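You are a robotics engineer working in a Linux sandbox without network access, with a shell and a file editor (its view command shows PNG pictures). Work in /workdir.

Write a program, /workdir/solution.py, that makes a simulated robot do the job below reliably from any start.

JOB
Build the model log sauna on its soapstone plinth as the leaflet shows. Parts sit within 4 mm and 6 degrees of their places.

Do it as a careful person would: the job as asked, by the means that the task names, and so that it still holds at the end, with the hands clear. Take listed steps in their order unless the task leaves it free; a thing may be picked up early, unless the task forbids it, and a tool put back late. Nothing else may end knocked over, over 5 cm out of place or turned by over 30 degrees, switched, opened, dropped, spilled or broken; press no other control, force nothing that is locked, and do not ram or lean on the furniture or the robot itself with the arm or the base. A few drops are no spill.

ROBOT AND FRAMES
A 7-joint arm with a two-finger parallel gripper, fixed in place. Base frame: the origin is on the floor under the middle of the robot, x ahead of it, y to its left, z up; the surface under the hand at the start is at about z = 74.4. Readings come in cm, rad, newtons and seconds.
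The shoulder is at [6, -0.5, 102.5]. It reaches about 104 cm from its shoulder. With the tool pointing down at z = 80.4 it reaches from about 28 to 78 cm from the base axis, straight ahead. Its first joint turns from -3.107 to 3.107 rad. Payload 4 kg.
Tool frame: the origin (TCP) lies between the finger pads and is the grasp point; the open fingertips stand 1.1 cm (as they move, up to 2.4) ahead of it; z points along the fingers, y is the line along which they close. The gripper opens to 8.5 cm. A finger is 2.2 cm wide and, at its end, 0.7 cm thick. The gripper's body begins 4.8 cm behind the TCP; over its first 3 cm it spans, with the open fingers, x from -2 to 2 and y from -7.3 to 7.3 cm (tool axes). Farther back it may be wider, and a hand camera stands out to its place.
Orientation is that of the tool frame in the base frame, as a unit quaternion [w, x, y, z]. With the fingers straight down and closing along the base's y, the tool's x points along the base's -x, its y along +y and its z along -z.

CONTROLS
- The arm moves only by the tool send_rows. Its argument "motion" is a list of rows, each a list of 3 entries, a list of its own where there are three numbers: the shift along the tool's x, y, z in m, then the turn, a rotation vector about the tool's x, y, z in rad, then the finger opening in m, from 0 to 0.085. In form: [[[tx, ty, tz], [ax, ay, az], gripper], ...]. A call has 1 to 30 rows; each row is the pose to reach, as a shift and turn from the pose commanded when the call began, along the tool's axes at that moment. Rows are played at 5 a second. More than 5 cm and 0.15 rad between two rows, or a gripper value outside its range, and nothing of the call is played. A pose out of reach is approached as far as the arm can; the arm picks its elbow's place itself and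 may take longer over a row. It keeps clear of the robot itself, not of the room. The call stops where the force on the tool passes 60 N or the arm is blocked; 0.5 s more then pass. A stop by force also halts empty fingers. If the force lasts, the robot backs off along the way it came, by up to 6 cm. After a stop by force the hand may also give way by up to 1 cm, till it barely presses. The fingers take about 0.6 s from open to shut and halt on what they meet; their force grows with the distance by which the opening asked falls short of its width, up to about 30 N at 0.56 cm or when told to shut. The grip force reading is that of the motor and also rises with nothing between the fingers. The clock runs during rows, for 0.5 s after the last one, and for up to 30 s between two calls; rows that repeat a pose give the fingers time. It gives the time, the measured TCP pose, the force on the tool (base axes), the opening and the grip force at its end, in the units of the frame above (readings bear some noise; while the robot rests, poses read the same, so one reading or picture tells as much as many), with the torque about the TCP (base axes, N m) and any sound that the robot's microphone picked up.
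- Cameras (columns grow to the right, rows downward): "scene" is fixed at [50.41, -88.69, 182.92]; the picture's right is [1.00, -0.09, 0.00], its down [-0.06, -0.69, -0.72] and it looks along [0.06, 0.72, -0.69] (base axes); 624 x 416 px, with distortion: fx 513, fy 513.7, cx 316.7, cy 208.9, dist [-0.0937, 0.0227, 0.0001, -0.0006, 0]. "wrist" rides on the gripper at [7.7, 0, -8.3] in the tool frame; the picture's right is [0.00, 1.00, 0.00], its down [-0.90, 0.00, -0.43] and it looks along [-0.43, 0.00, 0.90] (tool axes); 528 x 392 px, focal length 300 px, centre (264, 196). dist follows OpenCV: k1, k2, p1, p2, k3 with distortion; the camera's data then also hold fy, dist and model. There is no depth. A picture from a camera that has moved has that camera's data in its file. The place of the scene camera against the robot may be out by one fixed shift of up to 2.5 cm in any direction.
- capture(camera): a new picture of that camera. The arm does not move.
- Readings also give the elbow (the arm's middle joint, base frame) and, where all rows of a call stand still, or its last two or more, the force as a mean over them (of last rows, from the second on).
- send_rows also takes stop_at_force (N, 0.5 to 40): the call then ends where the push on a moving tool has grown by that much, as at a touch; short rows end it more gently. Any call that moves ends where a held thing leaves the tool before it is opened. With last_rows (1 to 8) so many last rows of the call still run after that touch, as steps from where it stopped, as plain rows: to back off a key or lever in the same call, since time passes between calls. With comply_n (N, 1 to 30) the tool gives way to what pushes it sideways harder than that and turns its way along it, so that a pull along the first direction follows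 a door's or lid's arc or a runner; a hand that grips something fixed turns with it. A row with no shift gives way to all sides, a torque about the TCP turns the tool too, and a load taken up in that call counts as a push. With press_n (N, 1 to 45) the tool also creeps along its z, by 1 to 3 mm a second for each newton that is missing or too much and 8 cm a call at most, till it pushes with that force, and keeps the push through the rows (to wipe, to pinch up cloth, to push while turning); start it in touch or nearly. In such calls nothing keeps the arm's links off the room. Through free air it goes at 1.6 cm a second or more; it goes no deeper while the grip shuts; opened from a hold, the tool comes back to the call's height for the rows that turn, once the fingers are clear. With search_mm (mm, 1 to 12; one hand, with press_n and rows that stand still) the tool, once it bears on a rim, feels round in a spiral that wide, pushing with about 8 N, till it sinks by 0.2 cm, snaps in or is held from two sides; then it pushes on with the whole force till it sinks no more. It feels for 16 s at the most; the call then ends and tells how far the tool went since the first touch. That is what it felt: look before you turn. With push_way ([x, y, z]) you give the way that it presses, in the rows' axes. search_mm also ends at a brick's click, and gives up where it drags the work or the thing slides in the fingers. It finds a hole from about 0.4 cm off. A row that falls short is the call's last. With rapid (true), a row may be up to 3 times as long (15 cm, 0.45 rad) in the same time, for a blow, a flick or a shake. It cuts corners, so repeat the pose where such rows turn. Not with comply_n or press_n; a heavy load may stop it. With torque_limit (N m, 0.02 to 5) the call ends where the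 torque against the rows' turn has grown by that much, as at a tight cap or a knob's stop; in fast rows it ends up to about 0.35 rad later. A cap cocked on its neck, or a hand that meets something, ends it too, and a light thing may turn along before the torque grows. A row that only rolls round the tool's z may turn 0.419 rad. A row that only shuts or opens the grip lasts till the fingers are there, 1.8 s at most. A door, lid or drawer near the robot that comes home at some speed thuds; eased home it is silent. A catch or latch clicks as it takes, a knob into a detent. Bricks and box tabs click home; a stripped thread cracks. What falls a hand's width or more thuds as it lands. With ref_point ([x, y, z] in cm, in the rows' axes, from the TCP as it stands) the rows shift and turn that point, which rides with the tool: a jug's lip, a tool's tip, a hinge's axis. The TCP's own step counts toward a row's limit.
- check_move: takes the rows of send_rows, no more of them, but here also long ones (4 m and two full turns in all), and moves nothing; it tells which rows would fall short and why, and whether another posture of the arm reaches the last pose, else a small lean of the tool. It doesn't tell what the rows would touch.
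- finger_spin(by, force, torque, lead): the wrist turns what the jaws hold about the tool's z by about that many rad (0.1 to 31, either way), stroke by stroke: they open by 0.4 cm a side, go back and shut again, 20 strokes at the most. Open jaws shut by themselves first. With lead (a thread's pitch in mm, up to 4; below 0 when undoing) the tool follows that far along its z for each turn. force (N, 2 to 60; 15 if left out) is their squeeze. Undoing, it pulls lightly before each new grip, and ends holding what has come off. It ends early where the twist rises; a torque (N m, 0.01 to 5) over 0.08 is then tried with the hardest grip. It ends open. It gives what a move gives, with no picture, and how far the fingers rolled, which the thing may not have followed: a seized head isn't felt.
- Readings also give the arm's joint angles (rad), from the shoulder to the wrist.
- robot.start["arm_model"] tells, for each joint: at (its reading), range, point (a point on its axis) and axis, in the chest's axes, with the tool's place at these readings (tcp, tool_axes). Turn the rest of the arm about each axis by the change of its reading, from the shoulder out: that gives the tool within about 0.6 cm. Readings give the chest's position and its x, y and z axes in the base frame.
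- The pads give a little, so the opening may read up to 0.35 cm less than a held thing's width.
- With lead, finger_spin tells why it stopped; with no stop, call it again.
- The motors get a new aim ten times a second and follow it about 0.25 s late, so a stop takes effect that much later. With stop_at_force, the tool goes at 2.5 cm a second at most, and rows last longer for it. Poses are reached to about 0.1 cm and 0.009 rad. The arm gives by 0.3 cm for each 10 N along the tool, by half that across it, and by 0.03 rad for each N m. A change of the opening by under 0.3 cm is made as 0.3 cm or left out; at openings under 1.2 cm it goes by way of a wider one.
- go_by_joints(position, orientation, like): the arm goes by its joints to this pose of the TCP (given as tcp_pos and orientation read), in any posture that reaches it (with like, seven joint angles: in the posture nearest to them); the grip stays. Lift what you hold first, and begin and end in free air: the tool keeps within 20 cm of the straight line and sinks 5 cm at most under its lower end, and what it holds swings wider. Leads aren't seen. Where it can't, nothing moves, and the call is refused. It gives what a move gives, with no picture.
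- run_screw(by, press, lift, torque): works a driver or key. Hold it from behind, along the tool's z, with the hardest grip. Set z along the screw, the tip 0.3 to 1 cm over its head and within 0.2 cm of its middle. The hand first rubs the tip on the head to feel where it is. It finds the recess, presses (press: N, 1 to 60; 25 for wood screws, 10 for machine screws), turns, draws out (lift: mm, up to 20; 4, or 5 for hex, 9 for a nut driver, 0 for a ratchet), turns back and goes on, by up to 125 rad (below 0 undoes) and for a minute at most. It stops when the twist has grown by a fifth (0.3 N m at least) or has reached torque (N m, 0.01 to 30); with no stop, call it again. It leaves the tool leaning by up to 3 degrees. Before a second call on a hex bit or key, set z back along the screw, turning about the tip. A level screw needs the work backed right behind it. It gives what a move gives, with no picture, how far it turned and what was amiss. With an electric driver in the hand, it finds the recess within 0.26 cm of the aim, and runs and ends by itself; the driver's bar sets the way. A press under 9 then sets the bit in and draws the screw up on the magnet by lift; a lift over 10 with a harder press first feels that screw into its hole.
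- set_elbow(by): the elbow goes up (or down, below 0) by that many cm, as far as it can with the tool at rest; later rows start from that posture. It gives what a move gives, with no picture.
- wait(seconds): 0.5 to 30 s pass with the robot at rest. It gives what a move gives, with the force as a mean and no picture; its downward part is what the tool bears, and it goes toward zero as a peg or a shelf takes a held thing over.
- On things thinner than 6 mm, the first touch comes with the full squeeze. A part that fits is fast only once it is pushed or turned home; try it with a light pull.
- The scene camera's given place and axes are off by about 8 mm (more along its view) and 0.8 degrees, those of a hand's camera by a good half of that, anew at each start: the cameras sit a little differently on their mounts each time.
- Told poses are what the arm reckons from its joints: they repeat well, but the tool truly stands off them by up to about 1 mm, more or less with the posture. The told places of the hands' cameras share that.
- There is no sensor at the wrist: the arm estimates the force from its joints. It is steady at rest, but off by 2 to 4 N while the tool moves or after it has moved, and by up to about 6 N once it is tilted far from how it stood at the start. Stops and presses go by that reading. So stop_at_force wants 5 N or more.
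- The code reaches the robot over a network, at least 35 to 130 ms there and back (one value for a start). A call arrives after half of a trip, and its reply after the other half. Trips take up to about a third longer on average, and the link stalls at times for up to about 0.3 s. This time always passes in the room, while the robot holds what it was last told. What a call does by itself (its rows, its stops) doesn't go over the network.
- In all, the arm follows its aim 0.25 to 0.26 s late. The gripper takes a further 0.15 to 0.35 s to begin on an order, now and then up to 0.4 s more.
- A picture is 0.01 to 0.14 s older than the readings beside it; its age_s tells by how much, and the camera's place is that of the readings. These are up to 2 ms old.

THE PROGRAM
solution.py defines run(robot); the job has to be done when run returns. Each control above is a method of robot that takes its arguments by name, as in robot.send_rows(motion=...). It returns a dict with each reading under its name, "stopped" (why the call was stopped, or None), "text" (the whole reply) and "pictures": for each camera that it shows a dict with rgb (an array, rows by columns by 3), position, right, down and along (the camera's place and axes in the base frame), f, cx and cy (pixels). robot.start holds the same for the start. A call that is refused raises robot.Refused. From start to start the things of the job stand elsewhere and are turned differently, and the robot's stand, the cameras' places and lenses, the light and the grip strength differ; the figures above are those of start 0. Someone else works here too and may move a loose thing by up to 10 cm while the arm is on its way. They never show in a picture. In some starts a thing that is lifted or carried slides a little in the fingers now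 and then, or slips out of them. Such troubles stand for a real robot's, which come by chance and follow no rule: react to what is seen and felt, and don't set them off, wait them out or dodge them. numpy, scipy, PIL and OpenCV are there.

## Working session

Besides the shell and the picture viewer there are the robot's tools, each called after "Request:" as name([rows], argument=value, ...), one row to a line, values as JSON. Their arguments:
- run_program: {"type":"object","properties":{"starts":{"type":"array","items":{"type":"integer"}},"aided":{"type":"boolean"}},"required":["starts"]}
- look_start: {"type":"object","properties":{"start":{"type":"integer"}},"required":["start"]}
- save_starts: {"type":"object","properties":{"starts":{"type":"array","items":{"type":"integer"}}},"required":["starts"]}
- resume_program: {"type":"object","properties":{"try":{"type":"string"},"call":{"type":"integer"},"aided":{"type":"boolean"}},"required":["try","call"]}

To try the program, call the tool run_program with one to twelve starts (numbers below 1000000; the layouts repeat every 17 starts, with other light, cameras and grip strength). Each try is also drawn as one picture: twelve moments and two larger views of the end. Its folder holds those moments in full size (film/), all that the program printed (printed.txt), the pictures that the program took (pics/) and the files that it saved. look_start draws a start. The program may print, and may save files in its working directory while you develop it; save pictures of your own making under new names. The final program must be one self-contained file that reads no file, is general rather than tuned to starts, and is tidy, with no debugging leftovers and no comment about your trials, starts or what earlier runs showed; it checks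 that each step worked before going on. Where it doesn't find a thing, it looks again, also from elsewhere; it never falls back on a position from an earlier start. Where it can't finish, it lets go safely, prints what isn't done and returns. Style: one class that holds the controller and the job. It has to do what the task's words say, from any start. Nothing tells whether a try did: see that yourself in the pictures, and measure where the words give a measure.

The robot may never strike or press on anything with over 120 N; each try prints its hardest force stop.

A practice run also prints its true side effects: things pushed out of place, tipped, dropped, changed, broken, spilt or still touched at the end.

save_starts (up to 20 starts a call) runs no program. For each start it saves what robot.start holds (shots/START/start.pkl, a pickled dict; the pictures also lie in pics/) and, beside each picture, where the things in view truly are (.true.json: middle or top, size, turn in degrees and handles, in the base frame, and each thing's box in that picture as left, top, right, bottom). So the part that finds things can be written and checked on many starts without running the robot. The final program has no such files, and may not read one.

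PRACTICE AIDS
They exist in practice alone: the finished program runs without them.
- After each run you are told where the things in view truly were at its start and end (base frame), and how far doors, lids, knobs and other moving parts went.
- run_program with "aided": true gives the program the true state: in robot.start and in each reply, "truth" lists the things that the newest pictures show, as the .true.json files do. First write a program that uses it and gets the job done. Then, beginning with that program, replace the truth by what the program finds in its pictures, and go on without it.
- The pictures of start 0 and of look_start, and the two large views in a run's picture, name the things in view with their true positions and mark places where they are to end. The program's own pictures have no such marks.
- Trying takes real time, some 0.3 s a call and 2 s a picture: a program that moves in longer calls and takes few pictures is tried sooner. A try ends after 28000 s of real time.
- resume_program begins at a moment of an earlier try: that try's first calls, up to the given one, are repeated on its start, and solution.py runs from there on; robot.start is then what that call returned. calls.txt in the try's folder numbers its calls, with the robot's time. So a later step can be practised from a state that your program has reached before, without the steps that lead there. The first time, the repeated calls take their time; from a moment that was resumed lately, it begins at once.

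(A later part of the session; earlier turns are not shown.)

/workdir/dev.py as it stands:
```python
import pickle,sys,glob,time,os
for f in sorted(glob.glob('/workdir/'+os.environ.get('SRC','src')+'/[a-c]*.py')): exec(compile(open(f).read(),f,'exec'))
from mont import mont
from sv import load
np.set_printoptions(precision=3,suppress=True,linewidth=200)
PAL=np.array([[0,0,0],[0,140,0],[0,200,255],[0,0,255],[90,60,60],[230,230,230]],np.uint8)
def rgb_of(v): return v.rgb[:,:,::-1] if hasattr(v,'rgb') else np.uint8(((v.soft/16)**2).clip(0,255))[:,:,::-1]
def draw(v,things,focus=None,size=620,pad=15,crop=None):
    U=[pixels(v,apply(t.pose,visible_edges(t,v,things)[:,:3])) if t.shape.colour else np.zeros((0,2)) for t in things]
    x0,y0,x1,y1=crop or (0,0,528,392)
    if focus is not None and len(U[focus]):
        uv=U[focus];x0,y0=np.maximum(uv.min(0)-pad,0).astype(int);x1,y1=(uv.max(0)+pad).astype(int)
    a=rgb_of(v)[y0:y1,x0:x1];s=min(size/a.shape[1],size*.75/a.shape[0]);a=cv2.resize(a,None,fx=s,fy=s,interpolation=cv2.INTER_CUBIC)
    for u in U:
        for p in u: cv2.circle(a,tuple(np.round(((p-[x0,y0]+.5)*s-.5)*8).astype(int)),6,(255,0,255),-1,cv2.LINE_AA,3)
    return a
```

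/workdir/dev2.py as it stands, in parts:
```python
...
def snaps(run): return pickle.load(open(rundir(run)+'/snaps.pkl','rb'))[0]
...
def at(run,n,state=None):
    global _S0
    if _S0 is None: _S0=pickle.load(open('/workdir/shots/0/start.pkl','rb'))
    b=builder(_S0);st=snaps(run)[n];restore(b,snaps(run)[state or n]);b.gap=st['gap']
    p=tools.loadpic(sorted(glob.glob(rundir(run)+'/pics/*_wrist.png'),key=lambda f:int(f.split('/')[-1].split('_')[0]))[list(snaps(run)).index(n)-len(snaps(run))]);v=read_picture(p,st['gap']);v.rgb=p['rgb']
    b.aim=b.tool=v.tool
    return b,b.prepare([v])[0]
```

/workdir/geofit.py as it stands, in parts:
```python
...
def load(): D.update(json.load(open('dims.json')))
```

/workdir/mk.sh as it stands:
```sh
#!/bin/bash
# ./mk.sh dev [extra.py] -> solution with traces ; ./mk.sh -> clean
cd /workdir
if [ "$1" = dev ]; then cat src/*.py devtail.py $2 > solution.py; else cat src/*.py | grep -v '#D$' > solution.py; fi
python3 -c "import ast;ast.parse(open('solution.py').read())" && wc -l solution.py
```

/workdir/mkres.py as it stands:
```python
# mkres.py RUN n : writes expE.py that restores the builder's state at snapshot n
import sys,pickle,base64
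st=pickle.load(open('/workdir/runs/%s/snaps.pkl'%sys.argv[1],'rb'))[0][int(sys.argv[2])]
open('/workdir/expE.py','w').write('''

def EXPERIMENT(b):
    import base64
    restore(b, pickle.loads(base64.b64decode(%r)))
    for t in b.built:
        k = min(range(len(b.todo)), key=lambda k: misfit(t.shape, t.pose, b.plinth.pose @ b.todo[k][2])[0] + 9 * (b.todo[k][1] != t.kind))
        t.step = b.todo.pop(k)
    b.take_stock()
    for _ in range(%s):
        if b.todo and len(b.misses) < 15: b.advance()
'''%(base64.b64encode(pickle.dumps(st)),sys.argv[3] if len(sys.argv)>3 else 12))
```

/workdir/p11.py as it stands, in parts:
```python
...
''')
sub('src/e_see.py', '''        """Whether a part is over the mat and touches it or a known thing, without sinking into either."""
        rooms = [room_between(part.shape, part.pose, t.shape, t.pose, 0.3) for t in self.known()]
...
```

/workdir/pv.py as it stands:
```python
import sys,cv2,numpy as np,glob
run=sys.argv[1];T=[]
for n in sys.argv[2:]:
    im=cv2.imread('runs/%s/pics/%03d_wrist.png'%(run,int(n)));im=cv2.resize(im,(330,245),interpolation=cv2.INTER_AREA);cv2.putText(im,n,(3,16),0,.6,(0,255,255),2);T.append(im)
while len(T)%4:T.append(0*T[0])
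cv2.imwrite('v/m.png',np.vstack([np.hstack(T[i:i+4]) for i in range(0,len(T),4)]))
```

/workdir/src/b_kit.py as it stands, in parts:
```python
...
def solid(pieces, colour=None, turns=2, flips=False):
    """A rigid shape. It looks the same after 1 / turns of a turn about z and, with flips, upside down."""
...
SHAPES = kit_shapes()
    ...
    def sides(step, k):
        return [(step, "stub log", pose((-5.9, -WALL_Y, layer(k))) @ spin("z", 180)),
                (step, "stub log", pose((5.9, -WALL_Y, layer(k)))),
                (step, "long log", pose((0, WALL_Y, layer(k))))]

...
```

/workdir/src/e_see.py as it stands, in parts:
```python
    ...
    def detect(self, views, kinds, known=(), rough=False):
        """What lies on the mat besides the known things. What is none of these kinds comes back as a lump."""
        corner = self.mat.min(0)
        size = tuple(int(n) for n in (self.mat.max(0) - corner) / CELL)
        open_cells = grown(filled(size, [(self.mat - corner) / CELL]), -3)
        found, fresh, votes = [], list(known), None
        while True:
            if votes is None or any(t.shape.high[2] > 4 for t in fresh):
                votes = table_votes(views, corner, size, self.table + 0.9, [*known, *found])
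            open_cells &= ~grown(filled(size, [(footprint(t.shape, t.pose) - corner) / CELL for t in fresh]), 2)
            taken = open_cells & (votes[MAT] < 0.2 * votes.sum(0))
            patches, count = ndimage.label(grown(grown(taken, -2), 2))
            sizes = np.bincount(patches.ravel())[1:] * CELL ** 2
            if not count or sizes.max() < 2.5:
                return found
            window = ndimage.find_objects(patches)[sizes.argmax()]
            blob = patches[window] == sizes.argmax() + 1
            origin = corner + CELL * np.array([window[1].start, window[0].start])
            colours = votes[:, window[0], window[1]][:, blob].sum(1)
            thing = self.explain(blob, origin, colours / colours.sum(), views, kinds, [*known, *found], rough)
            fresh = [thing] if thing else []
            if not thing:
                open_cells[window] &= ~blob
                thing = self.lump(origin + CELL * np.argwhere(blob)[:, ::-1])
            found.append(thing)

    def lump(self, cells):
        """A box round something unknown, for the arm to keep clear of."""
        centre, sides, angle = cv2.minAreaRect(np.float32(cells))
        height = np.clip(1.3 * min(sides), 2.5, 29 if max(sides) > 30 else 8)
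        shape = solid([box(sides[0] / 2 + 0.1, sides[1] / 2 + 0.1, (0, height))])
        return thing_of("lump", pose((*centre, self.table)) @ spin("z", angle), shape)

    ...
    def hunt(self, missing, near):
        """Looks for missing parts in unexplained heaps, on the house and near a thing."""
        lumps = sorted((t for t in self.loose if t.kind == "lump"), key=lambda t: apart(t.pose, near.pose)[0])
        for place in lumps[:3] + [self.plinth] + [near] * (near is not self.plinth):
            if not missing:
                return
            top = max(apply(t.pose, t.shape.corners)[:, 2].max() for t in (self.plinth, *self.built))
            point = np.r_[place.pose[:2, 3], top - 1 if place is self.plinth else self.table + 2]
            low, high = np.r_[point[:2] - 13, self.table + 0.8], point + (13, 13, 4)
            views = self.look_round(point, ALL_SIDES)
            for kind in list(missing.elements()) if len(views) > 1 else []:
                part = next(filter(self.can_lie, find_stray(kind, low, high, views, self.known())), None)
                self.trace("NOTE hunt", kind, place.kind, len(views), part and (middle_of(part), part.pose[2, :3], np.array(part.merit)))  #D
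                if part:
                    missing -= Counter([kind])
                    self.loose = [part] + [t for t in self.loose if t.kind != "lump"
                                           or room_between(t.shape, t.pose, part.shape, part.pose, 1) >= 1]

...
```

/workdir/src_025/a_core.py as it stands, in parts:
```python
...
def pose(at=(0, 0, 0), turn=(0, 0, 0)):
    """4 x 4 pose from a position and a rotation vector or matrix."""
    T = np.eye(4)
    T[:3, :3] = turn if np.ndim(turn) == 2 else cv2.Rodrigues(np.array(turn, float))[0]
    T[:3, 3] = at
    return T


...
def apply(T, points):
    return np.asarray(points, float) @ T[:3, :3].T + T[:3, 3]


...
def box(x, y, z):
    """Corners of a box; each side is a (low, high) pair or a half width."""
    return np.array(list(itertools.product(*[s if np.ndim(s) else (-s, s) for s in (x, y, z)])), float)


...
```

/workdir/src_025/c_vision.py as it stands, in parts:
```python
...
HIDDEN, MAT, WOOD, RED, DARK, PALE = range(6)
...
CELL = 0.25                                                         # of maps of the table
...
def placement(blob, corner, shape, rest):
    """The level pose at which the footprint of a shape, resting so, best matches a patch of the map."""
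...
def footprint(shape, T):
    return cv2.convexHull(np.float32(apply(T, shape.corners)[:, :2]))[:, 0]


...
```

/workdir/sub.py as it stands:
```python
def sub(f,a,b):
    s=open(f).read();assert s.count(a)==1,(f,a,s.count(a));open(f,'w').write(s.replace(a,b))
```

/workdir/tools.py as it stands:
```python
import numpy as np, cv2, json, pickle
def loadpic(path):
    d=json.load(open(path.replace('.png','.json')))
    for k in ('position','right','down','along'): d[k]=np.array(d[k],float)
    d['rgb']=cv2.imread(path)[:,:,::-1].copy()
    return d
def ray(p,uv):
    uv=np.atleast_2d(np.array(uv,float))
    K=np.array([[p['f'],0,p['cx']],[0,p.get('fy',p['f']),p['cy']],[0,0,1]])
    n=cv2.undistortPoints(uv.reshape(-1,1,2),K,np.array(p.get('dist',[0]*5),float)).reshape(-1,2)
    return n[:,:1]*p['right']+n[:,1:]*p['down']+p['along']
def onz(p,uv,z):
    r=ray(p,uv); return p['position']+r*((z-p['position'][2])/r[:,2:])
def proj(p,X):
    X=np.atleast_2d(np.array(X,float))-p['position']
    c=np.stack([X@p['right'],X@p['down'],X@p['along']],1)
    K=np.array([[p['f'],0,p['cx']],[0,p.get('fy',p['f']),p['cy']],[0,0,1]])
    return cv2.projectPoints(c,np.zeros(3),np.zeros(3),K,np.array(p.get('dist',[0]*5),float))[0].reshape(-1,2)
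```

View /workdir/runs/030_start244/film.png

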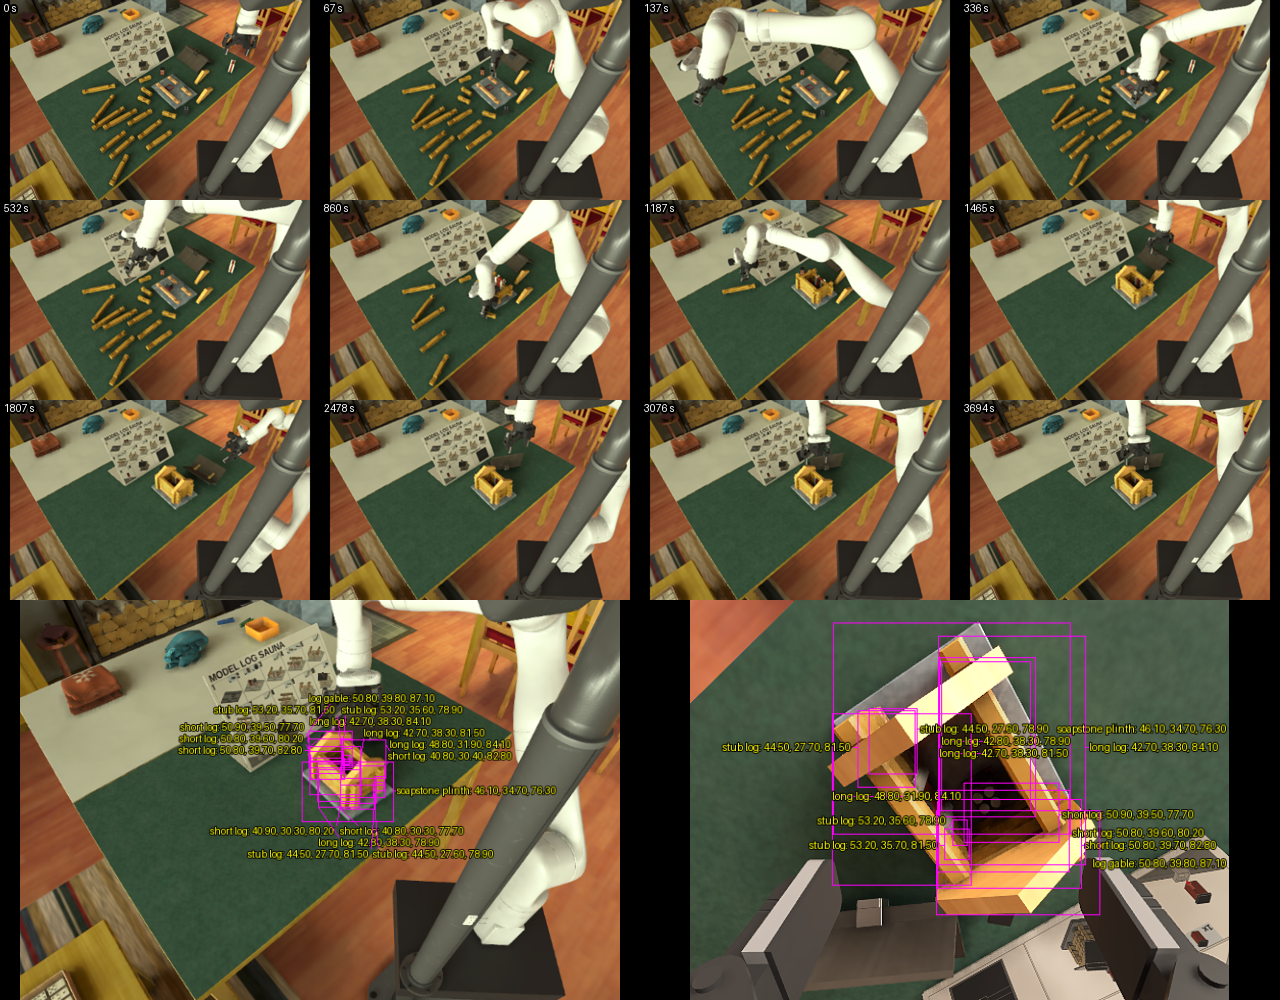

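```bash
cd /workdir && ls runs/030_start244/pics | grep wrist.png | sed -n '1,3p;20,50p' | tr '\n' ' '; python3 - <<'EOF'
import pickle
S=pickle.load(open('/workdir/runs/030_start244/snaps.pkl','rb'))[0];print([(i,n) for i,n in enumerate(S) if 60<n<130], len(S))
EOF
ls runs/030_start244/pics | grep -c wrist.png; grep -n "" runs/030_start244/calls.txt | sed -n '1047,1060p' | cut -c1-200
```

```text
1000_wrist.png 1001_wrist.png 1003_wrist.png 1040_wrist.png 1044_wrist.png 1050_wrist.png 1054_wrist.png 1058_wrist.png 1060_wrist.png 1062_wrist.png 1064_wrist.png 1066_wrist.png 1068_wrist.png 1072_wrist.png 1074_wrist.png 1076_wrist.png 1078_wrist.png 1080_wrist.png 1082_wrist.png 1084_wrist.png 1086_wrist.png 1088_wrist.png 1090_wrist.png 1092_wrist.png 1094_wrist.png 1096_wrist.png 1098_wrist.png 1100_wrist.png 1102_wrist.png 1105_wrist.png 1107_wrist.png 1110_wrist.png 1113_wrist.png 1116_wrist.png [(24, 61), (25, 63), (26, 65), (27, 67), (28, 71), (29, 73), (30, 75), (31, 77), (32, 79), (33, 81), (34, 83), (35, 85), (36, 87), (37, 89), (38, 91), (39, 93), (40, 95), (41, 97), (42, 99), (43, 101), (44, 103), (45, 105), (46, 108), (47, 111), (48, 114), (49, 120), (50, 122), (51, 124), (52, 126), (53, 128)] 276
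277
1047:1047 2242.9 s capture
1048:1048 2251.0 s send_rows
1049:1049 2257.0 s send_rows
1050:1050 2257.1 s capture
1051:1051 2261.7 s send_rows
1052:1052 2264.0 s send_rows
1053:1053 2264.1 s capture
1054:1054 2268.5 s send_rows
1055:1055 2271.2 s send_rows
1056:1056 2273.6 s send_rows
1057:1057 2276.7 s send_rows
1058:1058 2279.7 s send_rows
1059:1059 2279.8 s capture
1060:1060 2284.7 s send_rows
```

```bash
cd /workdir && ls runs/030_start244/pics | grep wrist.png | sed 's/_.*//' | sort -n | sed -n '27,54p' | tr '\n' ' '; python3 pv.py 030_start244 $(ls runs/030_start244/pics | grep wrist.png | sed 's/_.*//' | sort -n | sed -n '29,31p;47,53p' | tr '\n' ' ')
```

```text
1064 1066 1068 1072 1074 1076 1078 1080 1082 1084 1086 1088 1090 1092 1094 1096 1098 1100 1102 1105 1107 1110 1113 1116 1122 1124 1126 1128 
```

View /workdir/v/m.png

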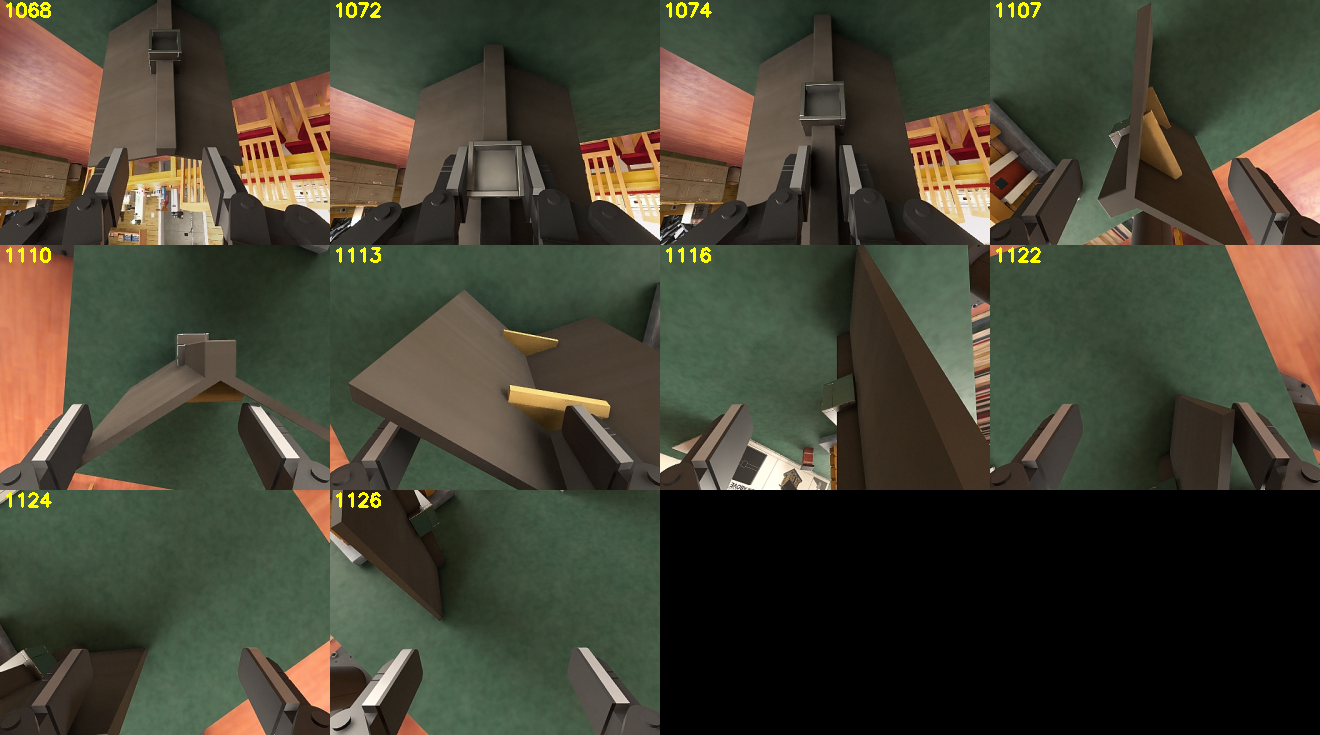

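```bash
cd /workdir && sed -n '1,300p' src/c_vision.py | grep -n "def " ; sed -n '/^def table_votes/,/^def misfit/p' src/c_vision.py; cat > t46.py <<'EOF'
from dev2 import *
run='030_start244';ns=[n for n in snaps(run) if 73<=n<=108]
b,_=at(run,108);V=[at(run,n)[1] for n in ns];b.verbose=1
for k in (14,18):
    print([(t.kind,t.pose[:3,3].round(1),t.shape.high.round(1)) for t in b.detect(V[:k],['roof','chimney','leaflet'],[b.plinth,*b.built])])
EOF
OMP_NUM_THREADS=1 python3 t46.py | grep -v "guess chimney\|guess leaflet" | cut -c1-400
```

```text
13:def read_picture(picture, gap):
25:def palette_of(views):
44:def classify(view, palette):
58:def pixels(view, points):
63:def framed(view, at, margin=4):
67:def pick(image, at):
72:def grown(mask, by):
77:def filled(size, polygons):
84:def silhouette(view, pieces, T, grow=0):
88:def in_sight(view, points, things):
100:def visible_edges(thing, view, others):
109:def edge_pixels(thing, view, edges):
116:def find_edges(view, at, across, reach, outward=None):
134:def fit(thing, views, others=(), free=FLAT, outline=(), edges=(3, 2, 2), mount=False):
180:def edge_field(view):
187:def landmarks(thing, view, others):
204:def model_marks(thing, view, others):
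211:def likeness(points, marks, view, field, poses):
221:def joined(things):
232:def coverage(thing, views):
242:def colours_match(thing, areas, least=0.5):
247:def best_views(views, point, count):
249:    def cost(view):
261:def table_votes(views, corner, size, height, screens=()):
278:def placement(blob, corner, shape, rest):
280:    def match(angle):
295:def footprint(shape, T):
299:def misfit(shape, A, B):
def table_votes(views, corner, size, height, screens=()):
    """For each cell of a level map, how many views see each colour class through it and past the screens."""
    votes = np.zeros((6, *size[::-1]), np.float32)
    place = np.array([[CELL, 0, corner[0]], [0, CELL, corner[1]], [0, 0, height], [0, 0, 1]])
    for view in views:
        lens = np.array([[view.f, 0, view.centre[0]], [0, view.f, view.centre[1]], [0, 0, 1]])
        H = lens @ inv(view.camera)[:3] @ place
        labels = view.labels.copy()
        for thing in screens:
            labels[silhouette(view, thing.shape.pieces, thing.pose, 4) & (labels != MAT)] = HIDDEN
        labels = cv2.warpPerspective(labels, H, size, flags=cv2.INTER_NEAREST | cv2.WARP_INVERSE_MAP)
        depth = H[2, 0] * np.arange(size[0]) + H[2, 1] * np.arange(size[1])[:, None] + H[2, 2]
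        votes += labels * ((depth > 5) & (depth < 70)) == np.arange(6)[:, None, None]
    votes[HIDDEN] = 0
    return votes


def placement(blob, corner, shape, rest):
    """The level pose at which the footprint of a shape, resting so, best matches a patch of the map."""
    def match(angle):
        T = spin("z", angle) @ rest
        inside = filled((2 * half + 1,) * 2, [apply(T, shape.corners)[:, :2] / CELL + half])
        score = cv2.filter2D(patch, -1, np.float32(1.6 * inside - 0.6 * grown(inside, 3)) / inside.sum(),
                             borderType=cv2.BORDER_CONSTANT)
        _, best, _, at = cv2.minMaxLoc(score)
        return best, angle, pose((*(corner + CELL * np.array(at)), 0)) @ T

    patch = np.float32(blob)
    half = int(np.linalg.norm(apply(rest, shape.corners)[:, :2], axis=1).max() / CELL) + 4
    angle = max(map(match, range(0, 180, 6)))[1]
    score, _, T = max(map(match, angle + np.arange(-3, 3.1, 1.5)))
    return score, T


def footprint(shape, T):
    return cv2.convexHull(np.float32(apply(T, shape.corners)[:, :2]))[:, 0]


def misfit(shape, A, B):
[('leaflet', array([70.4, 56.1, 75.1]), array([21.2, 10.2, 26.3])), ('lump', array([64.3, 11.6, 75.1]), array([6.6, 3. , 7.5])), ('chimney', array([60.7, 42. , 75.1]), array([1.3, 1.3, 4.4]))]
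[('leaflet', array([70.4, 56.1, 75.1]), array([21.2, 10.2, 26.3])), ('lump', array([65.1, 12. , 75.1]), array([2.4, 5.2, 5.9])), ('chimney', array([60.7, 42. , 75.1]), array([1.3, 1.3, 4.4]))]
```

```bash
cd /workdir && cat t41.py; cat > t47.py <<'EOF'
from dev2 import *
run='030_start244';ns=[n for n in snaps(run) if 73<=n<=108]
b,_=at(run,108);V=[at(run,n)[1] for n in ns];b.verbose=1
ex=b.explain;T=[]
def explain(blob,origin,colours,*a):
    print('blob',origin.round(),blob.sum()*CELL**2,colours.round(2))
    if 55<origin[0]<70 and origin[1]<20:
        im=np.zeros((150,150),np.uint8);im[:blob.shape[0],:blob.shape[1]]=blob*255;T.append(im)
        for r in SHAPES['roof'].rests: s,P=placement(blob,origin,SHAPES['roof'],r);print(cv2.contourArea(footprint(SHAPES['roof'],r)),s,P[:3,3],P[:3,2])
    return ex(blob,origin,colours,*a)
b.explain=explain
for k in (14,16,18): b.detect(V[:k],['roof','chimney','leaflet'],[b.plinth,*b.built])
cv2.imwrite('v/m.png',cv2.resize(np.hstack(T),None,fx=2,fy=2))
EOF
OMP_NUM_THREADS=1 python3 t47.py | grep -v "guess chimney\|guess leaflet" | cut -c1-200
```

```text
from dev2 import *
import hashlib
out=[]
for run in ['023_start213','023_start221']:
    S=snaps(run);ns=list(S);first=next(n for n in ns if any(p[0]=='door' for p in S[n]['loose']))
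    b,_=at(run,first);V=[at(run,n,first)[1] for n in ns if n<first]
    b.loose=b.detect(V,[k for k in SHAPES if k!='plinth'],[b.plinth])
    out+=[t.pose for t in b.loose]
    for t in b.loose:
        if t.kind not in('lump','leaflet'): out.append(b.choose([t]).tool)
    t=b.loose[3];v=best_views(V,middle_of(t),1)[0]
    out+=list(landmarks(t,v,[]));b.confirm(t,[v]);out.append(t.pose)
    out.append(joined(b.loose[2:5]).shape.edges)
    sg=stray_signs(v,b.known(t),'wood');out.append(stray_score(t.shape.edges,t.pose[None],v,sg,2))
    for k in('stove','door'): out.append(np.array(top_sign(k,[t for t in b.loose if t.kind==k][0].pose,V,[])))
    n=next(n for n in ns if len(S[n]['built'])==16);b,_=at(run,n);b.todo=b.todo[16:]
    g=thing_of('gable',pose((60,-10,b.table))@[r for r in SHAPES['gable'].rests if abs(r[2,1])>.9][0]);gr=b.choose([g]);out+=[p for c,p in b.perches(gr,gr.hold)];print(len(out))
print(hashlib.md5(np.hstack([np.ravel(o) for o in out]).round(4).tobytes()).hexdigest())
blob [49. 35.] 971.5 [0.   0.   0.   0.01 0.16 0.83]
blob [58.  8.] 23.9375 [0.   0.03 0.09 0.   0.84 0.04]
328.80001068115234 0.0712028294801712 [63.02  8.01  0.  ] [0. 0. 1.]
79.48860110893247 0.27585694193840027 [63.802 13.757 10.   ] [-0.454 -0.891  0.   ]
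235.5811872164469 0.09914574772119522 [63.347  9.584  6.403] [ 0.617 -0.401 -0.677]
328.80001068115234 0.0712028294801712 [63.02  8.01  7.85] [-0.  0. -1.]
blob [60. 41.] 6.75 [0.   0.   0.   0.36 0.57 0.07]
blob [49. 35.] 971.75 [0.   0.   0.   0.01 0.16 0.83]
blob [56.  6.] 25.3125 [0.   0.03 0.11 0.   0.79 0.06]
328.80001068115234 0.07529281079769135 [63.27  5.76  0.  ] [0. 0. 1.]
79.48860110893247 0.2554073929786682 [60.72 12.73 10.  ] [ 0.777 -0.629  0.   ]
235.5811872164469 0.10484080016613007 [61.097  7.334  6.403] [ 0.617 -0.401 -0.677]
328.80001068115234 0.07529281079769135 [63.27  5.76  7.85] [-0.  0. -1.]
blob [60. 41.] 6.75 [0.   0.   0.   0.36 0.57 0.07]
blob [49. 35.] 971.75 [0.   0.   0.   0.01 0.16 0.83]
blob [60. 10.] 19.375 [0.   0.09 0.16 0.   0.67 0.08]
328.80001068115234 0.05763153359293938 [61.52  9.76  0.  ] [0. 0. 1.]
79.48860110893247 0.23220974206924438 [64.93  13.913 10.   ] [-0.105 -0.995  0.   ]
235.5811872164469 0.08024851232767105 [63.347 11.334  6.403] [ 0.617 -0.401 -0.677]
328.80001068115234 0.05763153359293938 [61.52  9.76  7.85] [-0.  0. -1.]
blob [60. 41.] 6.75 [0.   0.   0.   0.36 0.57 0.07]
```

```bash
cd /workdir && cat > p12.py <<'EOF'
from sub import sub
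sub('src/e_see.py', '''            thing = self.explain(blob, origin, colours / colours.sum(), views, kinds, [*known, *found], rough)
''', '''            colours /= colours.sum()
            thing = self.explain(blob, origin, colours, views, kinds, [*known, *found], rough)
''')
sub('src/e_see.py', 'np.argwhere(blob)[:, ::-1])', 'np.argwhere(blob)[:, ::-1], colours[DARK] > 0.5)')
sub('src/e_see.py', '''    def lump(self, cells):
        """A box round something unknown, for the arm to keep clear of."""''', '''    def lump(self, cells, dark):
        """A box round something unknown, for the arm to keep clear of. A long dark one may be the roof on its end."""''')
sub('src/e_see.py', '''        shape = solid([box(sides[0] / 2 + 0.1,''', '''        if dark and max(sides) > 7:
            height = max(height, 2 * SHAPES["roof"].high[0])
        shape = solid([box(sides[0] / 2 + 0.1,''')
sub('src/e_see.py', '''top - 1 if place is self.plinth else self.table + 2]''', '''top - 1 if place is self.plinth else self.table + max(2, place.shape.middle[2])]''')
EOF
python3 p12.py; python3 lint.py; grep -n "ALL_SIDES =\|THREE_SIDES =" -A1 src/*.py; grep -n "def hunt" -A10 src/e_see.py
```

```text
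unused attr __init__
unused run
unused field tag
e 209 125             point = np.r_[place.pose[:2, 3], top - 1 if place is self.plinth else self.table + max(2, place.shape.middle[2])]
src/c_vision.py:9:THREE_SIDES = ((-75, -10, 25), (0, 25, 27), (75, 0, 25))            # close views: side, lean and distance
src/c_vision.py:10:ALL_SIDES = ((-150, 5, 25), (-85, -25, 25), (-75, 42, 28), (0, 25, 27), (75, 42, 28), (85, -25, 25), (150, 5, 25))
src/c_vision.py-11-
202:    def hunt(self, missing, near):
203-        """Looks for missing parts in unexplained heaps, on the house and near a thing."""
204-        lumps = sorted((t for t in self.loose if t.kind == "lump"), key=lambda t: apart(t.pose, near.pose)[0])
205-        for place in lumps[:3] + [self.plinth] + [near] * (near is not self.plinth):
206-            if not missing:
207-                return
208-            top = max(apply(t.pose, t.shape.corners)[:, 2].max() for t in (self.plinth, *self.built))
209-            point = np.r_[place.pose[:2, 3], top - 1 if place is self.plinth else self.table + max(2, place.shape.middle[2])]
210-            low, high = np.r_[point[:2] - 13, self.table + 0.8], point + (13, 13, 4)
211-            views = self.look_round(point, ALL_SIDES)
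212-            for kind in list(missing.elements()) if len(views) > 1 else []:
```

```bash
cd /workdir && cat > p13.py <<'EOF'
from sub import sub
sub('src/e_see.py', '''        for place in lumps[:3] + [self.plinth] + [near] * (near is not self.plinth):
            if not missing:
                return
            top = max(apply(t.pose, t.shape.corners)[:, 2].max() for t in (self.plinth, *self.built))
            point = np.r_[place.pose[:2, 3], top - 1 if place is self.plinth else self.table + max(2, place.shape.middle[2])]
''', '''        top = max(apply(t.pose, t.shape.corners)[:, 2].max() for t in (self.plinth, *self.built))
        for place in lumps[:3] + [self.plinth] + [near] * (near is not self.plinth):
            if not missing:
                return
            level = top - 1 if place is self.plinth else self.table + max(2, place.shape.middle[2])
            point = np.r_[place.pose[:2, 3], level]
''')
EOF
python3 p13.py; python3 lint.py; python3 mkres.py 030_start244 73 5 && ./mk.sh dev expE.py; sed -n '1011,1013p' runs/030_start244/calls.txt
```

```text
unused attr __init__
unused run
unused field tag
1804 solution.py
1011 2167.0 s send_rows
1012 2167.1 s capture
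1013 2172.8 s send_rows
```

Request:
resume_program(try="030_start244", call=1012, aided=true)

```text
start 244: the program ran to its end; ended at 2613 s after 204 calls; force stops 0; side effects: none; picture: runs/031_start244/film.png
truly, at the start (base frame, cm): soapstone plinth middle [46.4, 34.4, 76.3], turned 43.0 degrees; short log middle [-1.6, 56.2, 76.2], turned 162.0 degrees; short log middle [13.9, 40.2, 76.2], turned -48.0 degrees; short log middle [9.0, 57.0, 76.2], turned -38.0 degrees; short log middle [19.4, 45.2, 76.2], turned -43.0 degrees; short log middle [11.6, 61.8, 76.2], turned 139.0 degrees; short log middle [26.2, 51.1, 76.2], turned -49.0 degrees; long log middle [24.5, 61.1, 76.2], turned 129.0 degrees; long log middle [44.6, 78.3, 76.2], turned -71.0 degrees; long log middle [24.6, 67.3, 76.2], turned -43.0 degrees; long log middle [30.7, 71.7, 76.2], turned -20.0 degrees; stub log middle [38.0, 50.7, 76.2], turned -116.0 degrees; stub log middle [44.2, 50.0, 76.2], turned 52.0 degrees; stub log middle [29.0, 36.3, 76.2], turned -106.0 degrees; stub log middle [54.3, 52.2, 76.2], turned 124.0 degrees; log gable middle [43.8, 16.8, 77.9], turned -39.0 degrees
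truly, at the end (base frame, cm): soapstone plinth middle [46.4, 34.4, 76.3], turned 43.0 degrees; short log middle [51.1, 39.2, 82.8], turned 133.0 degrees; short log middle [41.3, 29.9, 77.7], turned -46.0 degrees; short log middle [51.0, 39.3, 80.2], turned -46.0 degrees; short log middle [51.1, 39.3, 77.7], turned -46.0 degrees; short log middle [41.1, 29.9, 82.8], turned 133.0 degrees; short log middle [41.2, 29.9, 80.2], turned -47.0 degrees; long log middle [43.1, 37.8, 78.9], turned 44.0 degrees; long log middle [49.2, 31.3, 84.1], turned 43.0 degrees; long log middle [43.0, 37.9, 81.5], turned -136.0 degrees; long log middle [43.0, 37.8, 84.1], turned -137.0 degrees; stub log middle [45.0, 27.2, 78.9], turned -136.0 degrees; stub log middle [53.5, 35.4, 78.9], turned 44.0 degrees; stub log middle [44.9, 27.2, 81.5], turned -137.0 degrees; stub log middle [53.5, 35.4, 81.5], turned 45.0 degrees; log gable middle [41.1, 29.9, 87.1], turned -46.0 degrees
built 19 calls 204 real 302 cpu 34 lost 0
```

```bash
cd /workdir && cut -c1-170 runs/031_start244/trace.txt | head -60
```

```text
  27 stock 14 miss {'roof': 1} extra {'lump': 1} [('lump', array([62.17, 11.98, 75.09]), array([0., 0., 1.]))]
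  31 stock 16 miss {'roof': 1} extra {'lump': 1} [('lump', array([62.52, 12.89, 75.09]), array([0., 0., 1.]))]
  36 stock 18 miss {'roof': 1} extra {'lump': 1} [('lump', array([62.4 , 12.92, 75.09]), array([0., 0., 1.]))]
  40   play 2.15 2.3 None []
  41   play 0.85 0.9 None []
  43   play 2.37 3.1 None []
  53 NOTE hunt roof lump 7 (array([50.65, 14.09, 78.82]), array([ 0.  , -0.73, -0.68]), array([0.06, 0.5 ]))
  53   q [-0.19  0.96 -0.99  1.13  0.7   1.46  2.16]
  53 choose roof [48.77 16.28 81.49] cost 6.00 19.64 2.2 [-2.78 -4.44  4.42] [ 0.39  0.53 -0.75]
  55   confirm roof 0.72 0.07 0.1 [ 0.  0.  5.  0. 59. 56.]
  58   gap 0.52 30.6 [ 0.04 -0.12 -0.01] [-0.78  0.8  -0.93  2.18 -0.17  0.03  0.94]
  59   gripped 0.56 0.67 0.01 [-0.08 -0.01  0.  ]
  61 choose roof [29.25 48.91 85.09] cost 2.00 7.64 4.6 [-5.29  0.    5.49] [ 0.6  -0.23 -0.77]
  61   park [29.25 48.91 85.09] [1. 0. 0.]
  64   hold 0.52 [-0.09 -0.08] 0.0
  64 SLID
  68   down True [-0.   -0.05  0.11] 0.41 [0.5, -1.5, -1.0]
  69   hold 0.38 [-0.  0.] 0.0
  75   placed roof 0.52 0.33 0.6
  75 NOTE second look
  81   placed roof 0.50 0.34 0.7
 108 stock 14 miss {'roof': 1} extra {'lump': 1} [('lump', array([25.26, 52.07, 75.09]), array([0., 0., 1.]))]
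 112 stock 16 miss {'roof': 1} extra {'lump': 1} [('lump', array([25.07, 50.87, 75.09]), array([0., 0., 1.]))]
 117 stock 18 miss {'roof': 1} extra {'lump': 1} [('lump', array([25.13, 51.52, 75.09]), array([0., 0., 1.]))]
 132 NOTE hunt roof lump 7 (array([25.45, 50.67, 85.04]), array([ 1., -0.,  0.]), array([0.17, 0.61]))
 132   q [ 0.71  0.94 -1.3   1.11  0.82  1.68  2.07]
 132 NOTE posture
 135   placed gable 0.91 0.10 0.4
 136   placed gable 0.92 0.05 0.2
 136 NOTE audit 2 []
 136   q [ 1.21  0.33 -0.04  1.25  0.01  1.57 -0.01]
 136 choose roof [29.12 49.29 85.04] cost 2.00 7.64 4.6 [-5.28  0.    5.49] [ 0.6  -0.23 -0.77]
 138   confirm roof 0.88 0.04 0.1 [  0.   0.   1.   0. 169. 138.]
 141   gap 2.96 32.8 [ 0.05  0.1  -0.08] [ 1.53  0.93 -0.16  1.26  0.77  1.39  0.81]
 142   gripped 0.53 0.91 0.00 [-0.12 -0.    0.14]
 144 choose roof [25.61 50.33 75.09] cost 0.00 0.00 4.6 [0.   0.   7.96] [ 0.  0. -1.]
 144   park [25.61 50.33 75.09] [0. 0. 1.]
 146   hold 0.59 [ 0. -0.] 0.0
 150   down True [-0.02  0.02  0.04] 0.35 [1.3, -1.0, -3.1]
 151   hold 0.58 [-0. -0.] -0.2
 157   placed roof 0.86 0.20 0.3
 157 NOTE second look
 163   placed roof 0.84 0.20 0.3
 163   q [ 1.04  0.69 -0.38  1.28  0.25  1.22  1.08]
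 163 choose roof [25.4  50.3  75.08] cost 0.00 0.00 4.6 [0.01 0.   7.96] [-0. -0. -1.]
 165   confirm roof 0.87 0.03 0.1 [  0.   0.   0.   0. 391.   1.]
 168   gap 2.96 32.5 [ 0.06 -0.07 -0.03] [ 1.03  0.78 -0.3   1.46  0.26  0.94  0.86]
 169   gripped 0.61 0.72 0.00 [-0.17  0.    0.05]
 172   hold 0.53 [ 0. -0.] -0.0
 176   down True [-0.06 -0.04  0.02] 0.17 [1.6, -2.2, -0.5]
 177   hold 0.55 [ 0. -0.] -0.0
 177   seat 0.04 [ 0.08 -0.03 -0.03] [0. 0. 0.]
 183   placed roof 0.80 0.09 0.6
 183   q [ 0.87  0.56  0.41  1.16 -0.22  1.46 -1.31]
 183 choose chimney [60.75 41.96 75.09] cost 3.45 4.57 5.1 [0.37 0.   4.96] [-0.09 -0.02 -1.  ]
 185   confirm chimney 0.69 0.16 0.2 [ 0.  0.  0.  2. 10.  0.]
 188   gap 2.68 32.9 [-0.02  0.05 -0.05] [ 0.67  1.27  0.16  0.43 -0.2   1.53 -0.41]
 189   gripped 0.55 0.85 0.00 [0.05 0.   0.04]
 191 choose chimney [66.9  34.56 75.09] cost 0.00 0.00 4.3 [-0.   -0.    4.97] [ 0.  0. -1.]
 191   park [66.9  34.56 75.09] [0. 0. 1.]
```

```bash
cd /workdir && cat > p14.py <<'EOF'
from sub import sub
sub('src/e_see.py', '''            height = max(height, 2 * SHAPES["roof"].high[0])
''', '''            *sides, height = np.maximum([*sides, height], 2 * SHAPES["roof"].high[0])
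''')
EOF
python3 p14.py; python3 lint.py; python3 mkres.py 030_start244 73 7 && ./mk.sh dev expE.py
```

```text
unused attr __init__
unused run
unused field tag
1804 solution.py
```

Request:
resume_program(try="030_start244", call=1012, aided=true)

```text
start 244: the program ran to its end; ended at 2932 s after 309 calls; force stops 1, the hardest at 63 N; side effects: model roof on the floor; picture: runs/032_start244/film.png
truly, at the start (base frame, cm): soapstone plinth middle [46.4, 34.4, 76.3], turned 43.0 degrees; short log middle [-1.6, 56.2, 76.2], turned 162.0 degrees; short log middle [13.9, 40.2, 76.2], turned -48.0 degrees; short log middle [9.0, 57.0, 76.2], turned -38.0 degrees; short log middle [19.4, 45.2, 76.2], turned -43.0 degrees; short log middle [11.6, 61.8, 76.2], turned 139.0 degrees; short log middle [26.2, 51.1, 76.2], turned -49.0 degrees; long log middle [24.5, 61.1, 76.2], turned 129.0 degrees; long log middle [44.6, 78.3, 76.2], turned -71.0 degrees; long log middle [24.6, 67.3, 76.2], turned -43.0 degrees; long log middle [30.7, 71.7, 76.2], turned -20.0 degrees; stub log middle [38.0, 50.7, 76.2], turned -116.0 degrees; stub log middle [44.2, 50.0, 76.2], turned 52.0 degrees; stub log middle [29.0, 36.3, 76.2], turned -106.0 degrees; stub log middle [54.3, 52.2, 76.2], turned 124.0 degrees; log gable middle [43.8, 16.8, 77.9], turned -39.0 degrees
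truly, at the end (base frame, cm): soapstone plinth middle [46.4, 34.4, 76.3], turned 43.0 degrees; short log middle [51.1, 39.2, 82.8], turned 133.0 degrees; short log middle [41.3, 29.9, 77.7], turned -46.0 degrees; short log middle [51.0, 39.3, 80.2], turned -46.0 degrees; short log middle [51.1, 39.3, 77.7], turned -46.0 degrees; short log middle [41.1, 29.9, 82.8], turned 133.0 degrees; short log middle [41.2, 29.9, 80.2], turned -47.0 degrees; long log middle [43.1, 37.8, 78.9], turned 44.0 degrees; long log middle [49.2, 31.3, 84.1], turned 43.0 degrees; long log middle [43.0, 37.9, 81.5], turned -136.0 degrees; long log middle [43.0, 37.8, 84.1], turned -137.0 degrees; stub log middle [45.0, 27.2, 78.9], turned -136.0 degrees; stub log middle [53.5, 35.4, 78.9], turned 44.0 degrees; stub log middle [44.9, 27.2, 81.5], turned -137.0 degrees; stub log middle [53.5, 35.4, 81.5], turned 45.0 degrees; log gable middle [51.1, 39.2, 87.1], turned 133.0 degrees
built 18 calls 309 real 495 cpu 83 lost 0
```

```bash
cd /workdir && grep "play\|NOTE\|park\|placed\|LOST\|MOVED" runs/032_start244/trace.txt | cut -c1-150
```

```text
  40   play 1.93 0.9 None []
  41   play 1.11 1.5 None []
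  43   play 1.14 3.2 None []
  45   play 0.98 1.2 None []
  52 NOTE hunt roof lump 7 None
  67 NOTE hunt roof plinth 7 None
 106   play 2.35 2.8 None []
 107   play 1.43 1.7 None []
 109   play 8.53 56.6 stopped in row 8: the force on the tool passed its limit at 63 N (the readings are from after the stop); the commanded pose is n
 110   play 2.06 2.8 None []
 122 NOTE hunt roof lump 7 None
 137 NOTE hunt roof plinth 7 None
 180 NOTE hunt roof plinth 7 None
 223 NOTE hunt roof plinth 7 None
 266 NOTE hunt roof plinth 7 None
 309 NOTE hunt roof plinth 7 None
```

```bash
cd /workdir && cat > t48.py <<'EOF'
from dev2 import *
run='032_start244';S=snaps(run)
last=None
for n in S:
    if n>125: break
    L=[(p[1][:2,3].round().tolist(),p[2][0].max(0).round(1).tolist()) for p in S[n]['loose'] if p[0]=='lump']
    if L!=last: print(n,L)
    last=L
b,_=at(run,36);V=[at(run,n)[1] for n in S if n<=36]
ex=b.explain
def explain(blob,origin,colours,*a):
    print('blob',origin.round(),blob.sum()*CELL**2,colours.round(2))
    return ex(blob,origin,colours,*a)
b.explain=explain
for k in (14,16,18): b.detect(V[:k],['roof','chimney','leaflet'],[b.plinth,*b.built])
EOF
OMP_NUM_THREADS=1 python3 t48.py; sed -n 1,12p src/c_vision.py
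```

```text
1 []
29 [([62.0, 11.0], [2.0, 2.2, 4.8])]
33 [([63.0, 11.0], [2.3, 1.0, 2.5])]
39 [([63.0, 11.0], [2.0, 2.3, 4.9])]
97 [([48.0, 12.0], [10.1, 10.1, 20.0])]
101 [([50.0, 11.0], [10.1, 10.1, 20.0])]
108 [([53.0, 11.0], [0.9, 3.2, 2.5])]
blob [49. 36.] 969.625 [0.   0.   0.   0.01 0.16 0.83]
blob [61. 10.] 11.375 [0.   0.1  0.17 0.   0.7  0.03]
blob [60. 41.] 6.6875 [0.   0.   0.   0.37 0.56 0.07]
blob [49. 36.] 969.625 [0.   0.   0.   0.01 0.16 0.83]
blob [60. 41.] 6.6875 [0.   0.   0.   0.37 0.56 0.07]
blob [61. 10.] 6.3125 [0.   0.09 0.28 0.   0.6  0.03]
blob [49. 36.] 969.625 [0.   0.   0.   0.01 0.16 0.83]
blob [61. 10.] 9.375 [0.   0.15 0.23 0.   0.6  0.02]
blob [60. 41.] 6.6875 [0.   0.   0.   0.37 0.56 0.07]


# ---------------------------------------------------------------- pictures

HIDDEN, MAT, WOOD, RED, DARK, PALE = range(6)
TINTS = {"wood": [WOOD], "dark": [DARK, RED, PALE], "paint": [RED, PALE, DARK], "stone": [WOOD, RED, DARK, PALE]}
FLAT, LEVEL, FREE = (0, 1, 5), (0, 1, 2, 5), (0, 1, 2, 3, 4, 5)     # a fit's shifts along and turns about x, y, z
CELL = 0.25                                                         # of maps of the table
THREE_SIDES = ((-75, -10, 25), (0, 25, 27), (75, 0, 25))            # close views: side, lean and distance
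ALL_SIDES = ((-150, 5, 25), (-85, -25, 25), (-75, 42, 28), (0, 25, 27), (75, 42, 28), (85, -25, 25), (150, 5, 25))
```

```bash
cd /workdir && cat > p15.py <<'EOF'
from sub import sub
sub('src/e_see.py', '''            colours /= colours.sum()
            thing = self.explain(blob, origin, colours, views, kinds, [*known, *found], rough)
''', '''            thing = self.explain(blob, origin, colours / colours.sum(), views, kinds, [*known, *found], rough)
''')
sub('src/e_see.py', '''                thing = self.lump(origin + CELL * np.argwhere(blob)[:, ::-1], colours[DARK] > 0.5)
''', '''                # A roof that stands on its end leaves only a small patch on the map.
                may_be_roof = not rough and "roof" in kinds and all(t.kind != "roof" for t in found)
                thing = self.lump(origin + CELL * np.argwhere(blob)[:, ::-1], 20 * may_be_roof)
''')
sub('src/e_see.py', '''    def lump(self, cells, dark):
        """A box round something unknown, for the arm to keep clear of. A long dark one may be the roof on its end."""''', '''    def lump(self, cells, least):
        """A box, at least that large, round something unknown, for the arm to keep clear of."""''')
sub('src/e_see.py', '''        if dark and max(sides) > 7:
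            *sides, height = np.maximum([*sides, height], 2 * SHAPES["roof"].high[0])
        shape = solid([box(sides[0] / 2 + 0.1, sides[1] / 2 + 0.1, (0, height))])
''', '''        shape = solid([box(*np.maximum(sides, least) / 2 + 0.1, (0, max(height, least)))])
''')
EOF
python3 p15.py; python3 lint.py; python3 mkres.py 030_start244 73 7 && ./mk.sh dev expE.py
```

```text
unused attr __init__
unused run
unused field tag
1803 solution.py
```

Request:
resume_program(try="030_start244", call=1012, aided=true)

```text
start 244: the program ran to its end; ended at 2737 s after 256 calls; force stops 0; side effects: none; picture: runs/033_start244/film.png
truly, at the start (base frame, cm): soapstone plinth middle [46.4, 34.4, 76.3], turned 43.0 degrees; short log middle [-1.6, 56.2, 76.2], turned 162.0 degrees; short log middle [13.9, 40.2, 76.2], turned -48.0 degrees; short log middle [9.0, 57.0, 76.2], turned -38.0 degrees; short log middle [19.4, 45.2, 76.2], turned -43.0 degrees; short log middle [11.6, 61.8, 76.2], turned 139.0 degrees; short log middle [26.2, 51.1, 76.2], turned -49.0 degrees; long log middle [24.5, 61.1, 76.2], turned 129.0 degrees; long log middle [44.6, 78.3, 76.2], turned -71.0 degrees; long log middle [24.6, 67.3, 76.2], turned -43.0 degrees; long log middle [30.7, 71.7, 76.2], turned -20.0 degrees; stub log middle [38.0, 50.7, 76.2], turned -116.0 degrees; stub log middle [44.2, 50.0, 76.2], turned 52.0 degrees; stub log middle [29.0, 36.3, 76.2], turned -106.0 degrees; stub log middle [54.3, 52.2, 76.2], turned 124.0 degrees; log gable middle [43.8, 16.8, 77.9], turned -39.0 degrees
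truly, at the end (base frame, cm): soapstone plinth middle [46.4, 34.4, 76.3], turned 43.0 degrees; short log middle [41.3, 29.9, 77.7], turned -46.0 degrees; short log middle [51.0, 39.3, 80.2], turned -46.0 degrees; short log middle [51.1, 39.3, 77.7], turned -46.0 degrees; short log middle [41.1, 29.9, 82.8], turned 133.0 degrees; short log middle [41.2, 29.9, 80.2], turned -47.0 degrees; long log middle [43.1, 37.8, 78.9], turned 44.0 degrees; long log middle [49.2, 31.3, 84.1], turned 43.0 degrees; long log middle [43.0, 37.9, 81.5], turned -136.0 degrees; long log middle [43.0, 37.8, 84.1], turned -137.0 degrees; stub log middle [45.0, 27.2, 78.9], turned -136.0 degrees; stub log middle [44.9, 27.2, 81.5], turned -137.0 degrees; log gable middle [41.1, 30.0, 87.1], turned -46.0 degrees; dark model roof middle [46.2, 34.6, 89.0], turned 43.0 degrees; model chimney middle [46.2, 34.6, 94.3], turned 43.0 degrees; log sauna leaflet middle [70.6, 56.5, 88.2], turned -42.0 degrees
built 20 calls 256 real 386 cpu 44 lost 1
```

```bash
cd /workdir && grep "play\|NOTE\|park\|placed\|LOST\|MOVED" runs/033_start244/trace.txt | cut -c1-150
```

```text
  51 NOTE hunt roof lump 7 (array([62.49, 10.78, 85.06]), array([-1.,  0.,  0.]), array([0.15, 0.6 ]))
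  58 MOVED
  61 NOTE missed
 113 NOTE hunt roof lump 7 (array([62.43, 10.77, 85.07]), array([-1.,  0.,  0.]), array([0.15, 0.59]))
 121   play 0.09 0.2 stopped in row 2: the held thing left the tool; the commanded pose is now the measured one []
 121 LOST roof [61.85 14.34 91.3 ] 1.72
 172 NOTE hunt roof lump 7 (array([63.46,  8.63, 85.09]), array([ 1., -0.,  0.]), array([0.18, 0.63]))
 172 NOTE posture
 182   park [63.35  8.82 75.09] [0. 0. 1.]
 196   placed roof 0.82 0.07 0.5
 215   placed roof 0.76 0.10 0.7
 223   park [66.92 34.53 75.09] [0. 0. 1.]
 236   placed chimney 0.90 0.02 0.3
 256   placed chimney 0.90 0.03 0.9
```

```bash
cd /workdir && cp -r src src_033 && ./mk.sh dev expD.py
```

```text
1817 solution.py
```

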